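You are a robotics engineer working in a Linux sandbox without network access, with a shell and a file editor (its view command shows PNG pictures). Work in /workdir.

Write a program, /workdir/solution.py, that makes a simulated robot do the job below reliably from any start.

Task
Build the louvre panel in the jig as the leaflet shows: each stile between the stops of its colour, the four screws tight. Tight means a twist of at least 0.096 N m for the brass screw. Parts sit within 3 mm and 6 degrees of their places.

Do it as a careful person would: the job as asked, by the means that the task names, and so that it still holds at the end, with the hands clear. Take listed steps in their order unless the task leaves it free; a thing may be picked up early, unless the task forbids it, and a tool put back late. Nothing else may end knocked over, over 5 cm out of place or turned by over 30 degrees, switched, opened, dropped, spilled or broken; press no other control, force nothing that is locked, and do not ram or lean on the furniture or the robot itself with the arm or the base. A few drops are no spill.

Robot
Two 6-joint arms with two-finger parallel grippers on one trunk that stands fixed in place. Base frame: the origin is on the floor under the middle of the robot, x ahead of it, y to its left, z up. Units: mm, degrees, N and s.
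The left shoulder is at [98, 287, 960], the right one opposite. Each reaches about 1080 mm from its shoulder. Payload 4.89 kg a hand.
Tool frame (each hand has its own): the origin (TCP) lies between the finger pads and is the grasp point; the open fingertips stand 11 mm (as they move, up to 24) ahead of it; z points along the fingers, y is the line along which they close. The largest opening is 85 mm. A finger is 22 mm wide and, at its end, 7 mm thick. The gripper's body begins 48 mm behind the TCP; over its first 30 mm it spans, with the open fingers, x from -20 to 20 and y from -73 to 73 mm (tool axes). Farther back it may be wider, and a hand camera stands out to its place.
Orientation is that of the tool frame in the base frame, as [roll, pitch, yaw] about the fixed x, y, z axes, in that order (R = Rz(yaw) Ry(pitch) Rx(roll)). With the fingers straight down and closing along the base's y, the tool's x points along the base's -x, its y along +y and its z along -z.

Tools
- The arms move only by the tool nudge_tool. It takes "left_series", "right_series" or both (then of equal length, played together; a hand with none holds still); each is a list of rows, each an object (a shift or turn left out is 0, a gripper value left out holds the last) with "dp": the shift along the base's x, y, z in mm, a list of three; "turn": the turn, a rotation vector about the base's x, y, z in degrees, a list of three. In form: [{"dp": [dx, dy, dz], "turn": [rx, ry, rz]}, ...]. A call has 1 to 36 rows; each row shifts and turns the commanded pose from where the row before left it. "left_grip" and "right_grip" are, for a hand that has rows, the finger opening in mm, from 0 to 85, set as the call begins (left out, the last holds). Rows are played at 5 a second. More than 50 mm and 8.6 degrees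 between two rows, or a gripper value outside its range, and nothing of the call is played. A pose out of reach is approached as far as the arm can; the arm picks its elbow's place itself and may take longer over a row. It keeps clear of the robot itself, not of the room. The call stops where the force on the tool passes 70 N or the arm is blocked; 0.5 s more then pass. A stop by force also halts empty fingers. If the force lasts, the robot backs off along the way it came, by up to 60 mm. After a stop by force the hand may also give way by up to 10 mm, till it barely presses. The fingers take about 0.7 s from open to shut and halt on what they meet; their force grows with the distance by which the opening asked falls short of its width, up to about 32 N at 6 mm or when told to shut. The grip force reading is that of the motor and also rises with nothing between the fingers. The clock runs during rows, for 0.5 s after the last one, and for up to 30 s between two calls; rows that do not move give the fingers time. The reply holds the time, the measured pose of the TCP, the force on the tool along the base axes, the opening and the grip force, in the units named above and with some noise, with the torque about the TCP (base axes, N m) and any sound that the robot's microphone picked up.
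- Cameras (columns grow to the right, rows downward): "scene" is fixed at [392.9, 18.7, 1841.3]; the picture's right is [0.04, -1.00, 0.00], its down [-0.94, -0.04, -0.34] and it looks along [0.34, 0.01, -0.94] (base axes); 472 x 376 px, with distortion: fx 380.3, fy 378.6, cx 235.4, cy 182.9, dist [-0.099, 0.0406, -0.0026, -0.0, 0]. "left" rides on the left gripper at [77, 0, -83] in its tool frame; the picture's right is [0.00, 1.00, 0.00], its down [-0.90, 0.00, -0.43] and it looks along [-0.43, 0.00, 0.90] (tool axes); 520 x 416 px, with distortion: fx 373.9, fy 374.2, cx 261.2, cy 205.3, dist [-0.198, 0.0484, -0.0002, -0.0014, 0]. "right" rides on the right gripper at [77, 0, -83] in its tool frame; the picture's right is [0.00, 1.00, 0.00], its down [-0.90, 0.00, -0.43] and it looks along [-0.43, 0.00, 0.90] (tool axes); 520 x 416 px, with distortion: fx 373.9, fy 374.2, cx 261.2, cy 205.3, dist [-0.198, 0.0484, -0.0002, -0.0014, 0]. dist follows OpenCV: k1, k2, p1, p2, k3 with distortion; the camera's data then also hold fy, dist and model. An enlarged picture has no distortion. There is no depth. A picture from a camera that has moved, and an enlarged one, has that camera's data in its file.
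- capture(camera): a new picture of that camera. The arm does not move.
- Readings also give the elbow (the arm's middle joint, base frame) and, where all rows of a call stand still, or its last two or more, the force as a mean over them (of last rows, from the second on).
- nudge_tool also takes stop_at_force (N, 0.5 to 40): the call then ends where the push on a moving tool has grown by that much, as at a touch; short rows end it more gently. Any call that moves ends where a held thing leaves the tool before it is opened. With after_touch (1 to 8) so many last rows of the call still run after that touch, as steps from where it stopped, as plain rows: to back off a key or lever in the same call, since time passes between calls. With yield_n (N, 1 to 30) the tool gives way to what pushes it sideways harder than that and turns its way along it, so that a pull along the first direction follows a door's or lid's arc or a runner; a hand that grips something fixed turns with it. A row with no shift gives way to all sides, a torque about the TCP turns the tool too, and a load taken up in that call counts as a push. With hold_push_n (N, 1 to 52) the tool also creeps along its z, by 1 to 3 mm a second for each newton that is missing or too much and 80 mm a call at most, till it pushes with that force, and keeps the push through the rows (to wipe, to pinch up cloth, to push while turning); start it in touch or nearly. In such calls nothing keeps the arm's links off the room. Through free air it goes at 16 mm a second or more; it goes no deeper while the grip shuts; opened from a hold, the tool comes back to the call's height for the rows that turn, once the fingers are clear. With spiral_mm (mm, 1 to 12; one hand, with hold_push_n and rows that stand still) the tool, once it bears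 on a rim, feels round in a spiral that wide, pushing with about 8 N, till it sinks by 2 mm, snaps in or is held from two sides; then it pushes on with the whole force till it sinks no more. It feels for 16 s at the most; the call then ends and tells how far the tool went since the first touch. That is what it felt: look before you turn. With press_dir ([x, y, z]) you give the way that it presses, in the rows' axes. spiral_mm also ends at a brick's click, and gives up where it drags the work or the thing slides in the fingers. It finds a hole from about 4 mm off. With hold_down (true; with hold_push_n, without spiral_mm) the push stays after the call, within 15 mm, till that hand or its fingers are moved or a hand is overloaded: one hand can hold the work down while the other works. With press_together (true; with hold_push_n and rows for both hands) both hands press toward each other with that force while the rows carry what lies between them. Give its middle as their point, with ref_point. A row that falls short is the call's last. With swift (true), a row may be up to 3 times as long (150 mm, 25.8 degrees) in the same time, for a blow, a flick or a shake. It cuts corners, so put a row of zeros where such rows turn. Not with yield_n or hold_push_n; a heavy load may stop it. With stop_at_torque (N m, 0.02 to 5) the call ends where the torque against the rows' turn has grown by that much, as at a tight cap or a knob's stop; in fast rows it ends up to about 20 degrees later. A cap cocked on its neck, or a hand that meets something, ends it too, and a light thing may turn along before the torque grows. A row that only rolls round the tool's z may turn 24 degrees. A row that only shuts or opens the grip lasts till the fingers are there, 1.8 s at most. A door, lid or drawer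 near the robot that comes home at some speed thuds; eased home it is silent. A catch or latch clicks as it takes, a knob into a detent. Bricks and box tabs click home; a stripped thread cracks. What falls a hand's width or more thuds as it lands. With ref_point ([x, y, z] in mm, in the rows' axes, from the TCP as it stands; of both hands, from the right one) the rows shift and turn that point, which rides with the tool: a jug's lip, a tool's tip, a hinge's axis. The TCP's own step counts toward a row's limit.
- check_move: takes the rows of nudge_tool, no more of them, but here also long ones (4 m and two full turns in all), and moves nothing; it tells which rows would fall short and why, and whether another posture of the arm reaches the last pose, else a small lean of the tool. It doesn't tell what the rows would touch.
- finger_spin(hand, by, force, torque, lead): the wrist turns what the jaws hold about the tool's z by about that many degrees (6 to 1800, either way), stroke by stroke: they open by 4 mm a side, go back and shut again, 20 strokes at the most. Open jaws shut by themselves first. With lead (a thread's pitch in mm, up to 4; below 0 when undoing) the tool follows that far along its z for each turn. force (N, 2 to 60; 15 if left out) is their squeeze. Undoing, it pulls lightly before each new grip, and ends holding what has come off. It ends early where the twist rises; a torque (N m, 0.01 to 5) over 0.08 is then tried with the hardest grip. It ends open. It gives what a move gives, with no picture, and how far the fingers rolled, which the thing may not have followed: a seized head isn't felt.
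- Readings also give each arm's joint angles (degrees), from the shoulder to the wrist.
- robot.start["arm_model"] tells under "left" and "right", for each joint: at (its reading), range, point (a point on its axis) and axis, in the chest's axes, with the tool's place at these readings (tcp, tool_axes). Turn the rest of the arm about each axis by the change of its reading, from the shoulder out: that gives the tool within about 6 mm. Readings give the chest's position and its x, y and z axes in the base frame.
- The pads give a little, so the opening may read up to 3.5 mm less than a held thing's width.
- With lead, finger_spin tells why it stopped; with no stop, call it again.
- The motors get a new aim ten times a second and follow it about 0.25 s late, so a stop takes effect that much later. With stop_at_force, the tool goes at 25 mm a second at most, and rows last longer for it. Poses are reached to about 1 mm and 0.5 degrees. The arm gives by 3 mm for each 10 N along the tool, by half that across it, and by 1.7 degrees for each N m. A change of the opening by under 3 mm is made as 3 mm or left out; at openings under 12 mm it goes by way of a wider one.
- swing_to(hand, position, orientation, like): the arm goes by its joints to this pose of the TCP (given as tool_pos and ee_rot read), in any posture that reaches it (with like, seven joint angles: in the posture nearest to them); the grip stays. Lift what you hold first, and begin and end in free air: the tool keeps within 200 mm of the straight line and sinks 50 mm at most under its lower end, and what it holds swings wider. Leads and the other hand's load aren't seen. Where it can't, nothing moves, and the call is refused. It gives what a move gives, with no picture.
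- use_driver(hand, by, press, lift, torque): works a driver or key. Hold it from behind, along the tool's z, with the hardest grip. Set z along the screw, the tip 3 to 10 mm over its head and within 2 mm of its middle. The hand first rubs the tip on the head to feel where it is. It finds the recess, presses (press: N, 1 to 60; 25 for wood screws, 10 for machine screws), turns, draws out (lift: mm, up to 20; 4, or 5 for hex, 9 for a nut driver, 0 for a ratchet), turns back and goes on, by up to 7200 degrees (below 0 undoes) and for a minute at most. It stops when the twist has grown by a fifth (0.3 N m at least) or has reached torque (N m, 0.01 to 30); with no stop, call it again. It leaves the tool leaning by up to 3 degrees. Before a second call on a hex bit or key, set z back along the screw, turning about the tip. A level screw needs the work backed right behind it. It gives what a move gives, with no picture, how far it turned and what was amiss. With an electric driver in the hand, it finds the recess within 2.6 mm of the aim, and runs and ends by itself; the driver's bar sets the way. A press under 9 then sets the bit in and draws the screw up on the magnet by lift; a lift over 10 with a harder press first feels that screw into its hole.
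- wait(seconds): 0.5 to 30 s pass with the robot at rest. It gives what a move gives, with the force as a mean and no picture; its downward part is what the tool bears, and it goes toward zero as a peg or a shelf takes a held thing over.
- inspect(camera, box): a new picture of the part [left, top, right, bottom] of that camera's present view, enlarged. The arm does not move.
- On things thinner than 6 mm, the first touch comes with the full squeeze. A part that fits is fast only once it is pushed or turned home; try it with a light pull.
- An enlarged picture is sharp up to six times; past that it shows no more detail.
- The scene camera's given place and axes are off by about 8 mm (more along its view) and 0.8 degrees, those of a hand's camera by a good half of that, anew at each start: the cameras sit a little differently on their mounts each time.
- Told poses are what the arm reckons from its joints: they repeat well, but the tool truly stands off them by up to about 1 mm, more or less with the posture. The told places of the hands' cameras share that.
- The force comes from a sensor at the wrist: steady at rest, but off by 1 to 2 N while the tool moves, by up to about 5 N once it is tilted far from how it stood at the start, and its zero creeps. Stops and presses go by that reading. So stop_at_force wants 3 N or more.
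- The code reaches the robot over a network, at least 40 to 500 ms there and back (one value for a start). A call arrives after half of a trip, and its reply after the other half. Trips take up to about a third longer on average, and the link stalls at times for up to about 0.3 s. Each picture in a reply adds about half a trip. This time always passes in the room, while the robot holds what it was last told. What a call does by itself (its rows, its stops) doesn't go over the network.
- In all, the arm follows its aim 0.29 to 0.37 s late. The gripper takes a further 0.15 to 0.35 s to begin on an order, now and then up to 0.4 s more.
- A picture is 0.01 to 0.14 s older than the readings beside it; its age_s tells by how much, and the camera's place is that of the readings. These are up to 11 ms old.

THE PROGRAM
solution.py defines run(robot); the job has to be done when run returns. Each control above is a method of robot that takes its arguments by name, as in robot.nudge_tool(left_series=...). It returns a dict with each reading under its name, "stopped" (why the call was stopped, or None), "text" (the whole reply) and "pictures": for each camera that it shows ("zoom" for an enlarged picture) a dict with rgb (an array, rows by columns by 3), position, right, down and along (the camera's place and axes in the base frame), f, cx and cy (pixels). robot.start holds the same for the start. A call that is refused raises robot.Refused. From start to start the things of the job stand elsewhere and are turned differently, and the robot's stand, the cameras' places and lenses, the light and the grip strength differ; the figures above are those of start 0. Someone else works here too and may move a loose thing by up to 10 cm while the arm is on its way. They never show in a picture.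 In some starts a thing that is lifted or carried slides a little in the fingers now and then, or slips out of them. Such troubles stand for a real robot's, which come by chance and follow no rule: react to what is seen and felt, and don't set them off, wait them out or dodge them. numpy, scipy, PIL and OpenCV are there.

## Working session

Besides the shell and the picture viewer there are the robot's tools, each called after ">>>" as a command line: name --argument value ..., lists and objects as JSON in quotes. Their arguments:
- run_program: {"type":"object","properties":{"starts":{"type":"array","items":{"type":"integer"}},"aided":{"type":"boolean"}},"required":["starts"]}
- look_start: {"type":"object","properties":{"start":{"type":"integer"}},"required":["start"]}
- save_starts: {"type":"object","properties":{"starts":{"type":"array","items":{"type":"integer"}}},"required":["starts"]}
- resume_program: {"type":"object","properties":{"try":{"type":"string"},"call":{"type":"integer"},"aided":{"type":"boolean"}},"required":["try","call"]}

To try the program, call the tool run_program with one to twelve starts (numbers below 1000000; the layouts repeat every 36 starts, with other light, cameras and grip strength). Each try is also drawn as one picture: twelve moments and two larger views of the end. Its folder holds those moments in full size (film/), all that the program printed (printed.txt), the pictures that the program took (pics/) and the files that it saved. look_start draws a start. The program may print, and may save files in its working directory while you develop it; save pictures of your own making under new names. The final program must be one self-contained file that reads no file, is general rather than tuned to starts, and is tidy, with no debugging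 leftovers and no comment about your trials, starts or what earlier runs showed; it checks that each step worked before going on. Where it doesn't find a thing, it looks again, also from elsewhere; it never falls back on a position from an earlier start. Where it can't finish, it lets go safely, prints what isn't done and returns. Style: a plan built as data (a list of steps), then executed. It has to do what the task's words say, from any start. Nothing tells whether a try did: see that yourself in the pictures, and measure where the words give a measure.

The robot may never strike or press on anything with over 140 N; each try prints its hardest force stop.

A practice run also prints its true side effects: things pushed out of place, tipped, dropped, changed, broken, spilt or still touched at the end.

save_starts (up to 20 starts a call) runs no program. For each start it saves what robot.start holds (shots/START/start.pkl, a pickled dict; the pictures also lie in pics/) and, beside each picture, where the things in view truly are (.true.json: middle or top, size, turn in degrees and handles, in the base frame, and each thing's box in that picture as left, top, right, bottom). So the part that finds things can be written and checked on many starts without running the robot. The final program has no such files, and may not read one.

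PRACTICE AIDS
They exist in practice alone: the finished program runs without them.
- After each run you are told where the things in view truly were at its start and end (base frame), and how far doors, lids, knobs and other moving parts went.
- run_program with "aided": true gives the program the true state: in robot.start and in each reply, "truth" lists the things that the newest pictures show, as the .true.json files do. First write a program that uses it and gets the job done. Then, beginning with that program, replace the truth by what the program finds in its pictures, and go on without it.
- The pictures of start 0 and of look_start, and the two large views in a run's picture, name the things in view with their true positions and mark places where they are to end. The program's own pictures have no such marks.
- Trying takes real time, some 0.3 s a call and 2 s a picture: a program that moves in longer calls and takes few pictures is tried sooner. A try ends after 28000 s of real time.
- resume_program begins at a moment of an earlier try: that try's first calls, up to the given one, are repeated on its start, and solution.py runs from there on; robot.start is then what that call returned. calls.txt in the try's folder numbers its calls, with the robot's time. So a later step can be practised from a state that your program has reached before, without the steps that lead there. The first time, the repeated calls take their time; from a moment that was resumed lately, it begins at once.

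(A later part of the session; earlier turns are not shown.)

```bash
cd /workdir && grep -nE "^(def|class) |^    def " solution.py | head -250; grep -niE "start [0-9]|trial|earlier run|debug|TODO" solution.py
```

```text
22:def shift(x=0.0, y=0.0, z=0.0):
28:def turn(x=0.0, y=0.0, z=0.0):
35:def nudged(T, d):
40:def inverse(T):
47:def apply(T, points):
51:def difference(A, B):
56:def distance(A, B):
61:def moved(T, dp=(0, 0, 0), dr=(0, 0, 0)):
68:def above(T, height):
72:def between(A, B, step, angle):
79:def flat(x, y, z, yaw):
83:def yaw_of(T):
87:def tilt_of(T):
91:def unit(v):
95:def upright(T):
100:def spread_out(poses, points):
112:class Shape:
115:    def __init__(self, edges, boxes, piece=9.0):
130:    def pieces(self, eye):
135:    def meets(self, eye, points, swell=0.0):
144:    def skin(self):
153:class Turned(Shape):
156:    def __init__(self, profile, piece):
161:    def pieces(self, eye):
178:class Rounded(Shape):
182:    def pieces(self, eye):
195:def loop(points):
199:def rectangle(xs, ys, z):
203:def circle(x, y, z, radius, sides=8):
209:def box_edges(xs, ys, zs):
214:def around(*sizes):
218:def stile_shape(side):
239:def rail_shape():
254:def bead_shape():
260:def slat_shape():
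266:def jig_shape():
283:def comb_shape():
289:def block(xs, ys, zs):
293:def plain_block(length, width, height):
298:def driver_shape():
310:def fingertip(gap):
315:def gripper_shape(gap):
341:def told_pose(picture):
352:def hidden(eye, points, things, swell):
361:class View:
364:    def __init__(self, picture, hand):
378:    def pixels(self, local):
388:    def project(self, points):
391:    def inside(self, pixels, margin=2):
394:    def sample(self, pixels, image=None):
399:    def free(self, others=()):
411:    def sees(self, points, others=(), own=None):
418:class Trace:
422:    def __init__(self, view, shape, T, others, reach):
439:    def read_profiles(self, along):
449:    def predict(self, T, camera=None):
454:    def match(self, expected, width):
467:def slopes(predict, size):
473:def best_on_grid(traces, jacobians, slack):
491:class Fit:
498:    def __init__(self, shape, guess, views, slack, others=()):
534:def calibrate(views, jig):
540:    def misfit(x):
567:def ramp(value, low, high):
571:def tint_from(view, jig):
580:def hues(rgb):
597:class Relief:
600:    def __init__(self, things, centre, reach, swell=0.0):
610:    def __call__(self, points):
615:def level_bench(points):
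619:class Plan:
622:    def __init__(self, views, height, centre, half, cell=2.0, others=(), ground=level_bench):
636:    def at(self, hue, points):
640:    def scan(self, pattern, yaws, count, apart=20.0):
672:def both_ends(xs, ys):
676:def both_sides(xs, ys):
690:def find_leaflet(views, jig):
704:def fit_jig(view, guess):
714:def find_jig(view, centre):
719:def outline(hue, length, width, rim=8):
726:def stile_pattern(colour):
731:def lies_clear(shape, T, things):
737:class Kind:
740:    def __init__(self, shape, rest, pattern, top, slack, period=180, flips=(0,), cell=2.0):
744:    def fit(self, guess, views, others):
749:    def guesses(self, views, centre, half, count, others=(), ground=level_bench):
754:    def search(self, views, centre, half, others, count, hints):
782:def kind_of(name):
786:def in_comb(T):
791:def resting_poses(size, things, centre, reach=126):
807:def find_fallen(shape, hue, views, guess, front, things, alike):
833:def bead_way_round(T, view):
835:    def brightness(y):
848:def joint_high(gap):
853:def shoulder(side):
857:def heading(side, point):
862:def joints_for(side, poses):
881:def sweep_of(change):
886:def arm_plane(bearing):
891:def arm_at(side, joints):
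915:def hand_balls(gap):
933:def gaps_to(points, radii, things, floor=0.0):
955:class Trouble(Exception):
959:class NoWay(Trouble):
963:class Hand:
964:    def __init__(self, robot, side, world):
976:    def read(self, reply):
986:    def play(self, poses, grip=None, **options):
1007:    def line(self, goal, step=30.0, **options):
1010:    def feel(self, goal, force, step=4.0, **options):
1014:    def rest(self, seconds=0.5):
1018:    def mind_load(self):
1025:    def grip(self, opening):
1028:    def release(self, opening):
1032:    def settle(self, goal):
1042:    def slide(self, dp, force, step=4.0):
1048:    def balls(self, joints, gap, load):
1055:    def room_at(self, joints, gap=None, load=None, skip=(), floor=0.0):
1074:    def room(self, poses, gap=None, load=None, skip=(), floor=0.0):
1077:    def price(self, poses, gap, skip=(), rise=60.0, floor=0.0):
1084:    def route(self, goal, gap):
1123:    def travel(self, goal, grip=None):
1148:    def travel_to_any(self, goals, grip=None):
1157:    def look(self):
1161:    def lookouts(self, target, far, yaw, tilt, turns):
1172:    def look_at(self, target, far, yaw=0.0, tilt=20.0, turns=(0, -20, 20, -40, 40), grip=85.0, patch=()):
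1182:class World:
1185:    def __init__(self):
1191:    def put(self, name, shape, T):
1194:    def drop(self, name):
1197:    def refit(self, name, views, slack):
1214:    def qualms(self, poses):
1219:    def things(self, skip=()):
1222:    def on_bench(self):
1235:class Shop:
1238:    def __init__(self, robot):
1249:    def spot(self, x, y, z=0.0):
1253:    def park(self, hand):
1257:    def set_up(self):
1281:    def survey_leaflet(self):
1291:    def calibrate(self, hand):
1304:    def overview(self, hand, spots, far=420):
1310:    def search(self, names, views, centre, half):
1324:    def survey_woodwork(self):
1329:    def survey_supplies(self):
1351:    def hunt(self, hand, name, overview):
1373:    def locate(self, hand, name, survey):
1391:    def free_spots(self, length, width):
1416:def grasp_pose(width, low, offset, tilt, flip):
1423:def bar_grasps(shape, T, depths, offsets, tilts, lean=0):
1433:def choose_grasp(hand, name, options, seats, rise=60.0, T=None, limit=NO_WAY):
1454:def way_out(tool):
1460:def between_pads(measured, grasp):
1466:def take(hand, name, choice, slack, rise=60.0, touch=False):
1503:def fit_slid(hand, view, slack):
1517:def check_load(hand, view, slack):
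1526:def best_seat(hand, seats, rise=60.0):
1534:def lower(hand, goal, mouth):
1547:def leave(hand, rise=60.0):
1555:def set_down(hand, rests):
1563:def pass_on(giver, width, grasp):
1590:def woodwork_grasps(shape, T, depths=(25, 18, 12), reach=3):
1595:def rests_for(shop, shape, T):
1605:def push_along(hand, name):
1630:def lay_aside(shop, hand, name, seats=()):
1649:def turn_over(shop, name):
1675:def pick_woodwork(shop, name, seats):
1689:def clear_jig(shop):
1705:def between_stiles(shop, y, z):
1711:def stile_seats(shop, side):
1715:def rail_seats(shop, side):
1719:def bead_seats(shop, side):
1723:def view_panel(shop, y=0.0, stiles=True):
1731:def panel_offset(shop, view):
1741:def snug_down(hand, goal, out, mouth):
1752:def miss_of(T, seat, reach):
1758:def fit_woodwork(shop, name, seats_of, side):
1804:def slat_grasps(T):
1814:def pick_slat(shop, name):
1830:def find_held_slat(view, tool, held):
1850:def watch_load(hand, far, yaw, tilt):
1862:def meeting(shop):
1878:def hand_over(shop, depth):
1892:def slide_down(hand, length, force):
1899:def sight_slat(shop):
1911:def enter_slat(shop, place):
1915:    def short():
1936:def push_slat(shop, place, out):
1944:def slat_in_grooves(shop, name, place):
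1959:def lay_on_rail(shop, name):
1969:def fit_slat(shop, name, y, depth):
1970:    def place():
2004:def head_grasp(lean):
2009:def lying_grasp(yaw, tilt, aside=0.0):
2027:def on_its_head(T):
2031:def lying_flat(T):
2037:def facing(point, z, turns):
2042:def look_down_at(shop, point, far, side=0):
2049:def block_seats(world):
2053:def mottling(view, T):
2062:def standing_screws(shop):
2074:def brass_in(colours):
2079:def brassiness(view, T, low=-10):
2085:def loose_screws(shop, view, centre, reach, count):
2100:def agreement(T, views, things):
2106:def propped_poses(views, point, things):
2121:def screw_near(shop, point):
2137:def likely_places(shop, name):
2152:def find_screw(shop, name):
2161:def screw_rests(shop):
2174:def sweep_screw(shop, name):
2213:def lay_handy(shop, name):
2232:def held_by_head(hand):
2236:def pick_screw(shop, name, seats):
2266:def find_hole(view, place):
2274:def stands_in_hole(shop, name, view, hole):
2286:def straighten_bead(shop, side, end, force):
2304:def line_up(shop, name, side, end):
2321:def fit_screw(shop, name, side, end):
2365:def driver_seats(shop, name):
2371:def pick_driver(shop):
2390:def squared(held):
2396:def check_driver(shop):
2407:def standing_out(view, T):
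2415:def find_tip(views, tool, held):
2419:    def merit(fit):
2428:def sight_screw(shop, name):
2448:def aim_driver(shop, name):
2466:def hold_bead(shop, name):
2484:def withdraw(shop, name, idle):
2503:def tighten(shop, name):
2529:def put_driver_back(shop):
2559:def park_hands(shop):
2584:def back_off(shop):
2593:def attempt(shop, title, action, *details):
2607:def let_go(shop):
2621:def run(robot):
```

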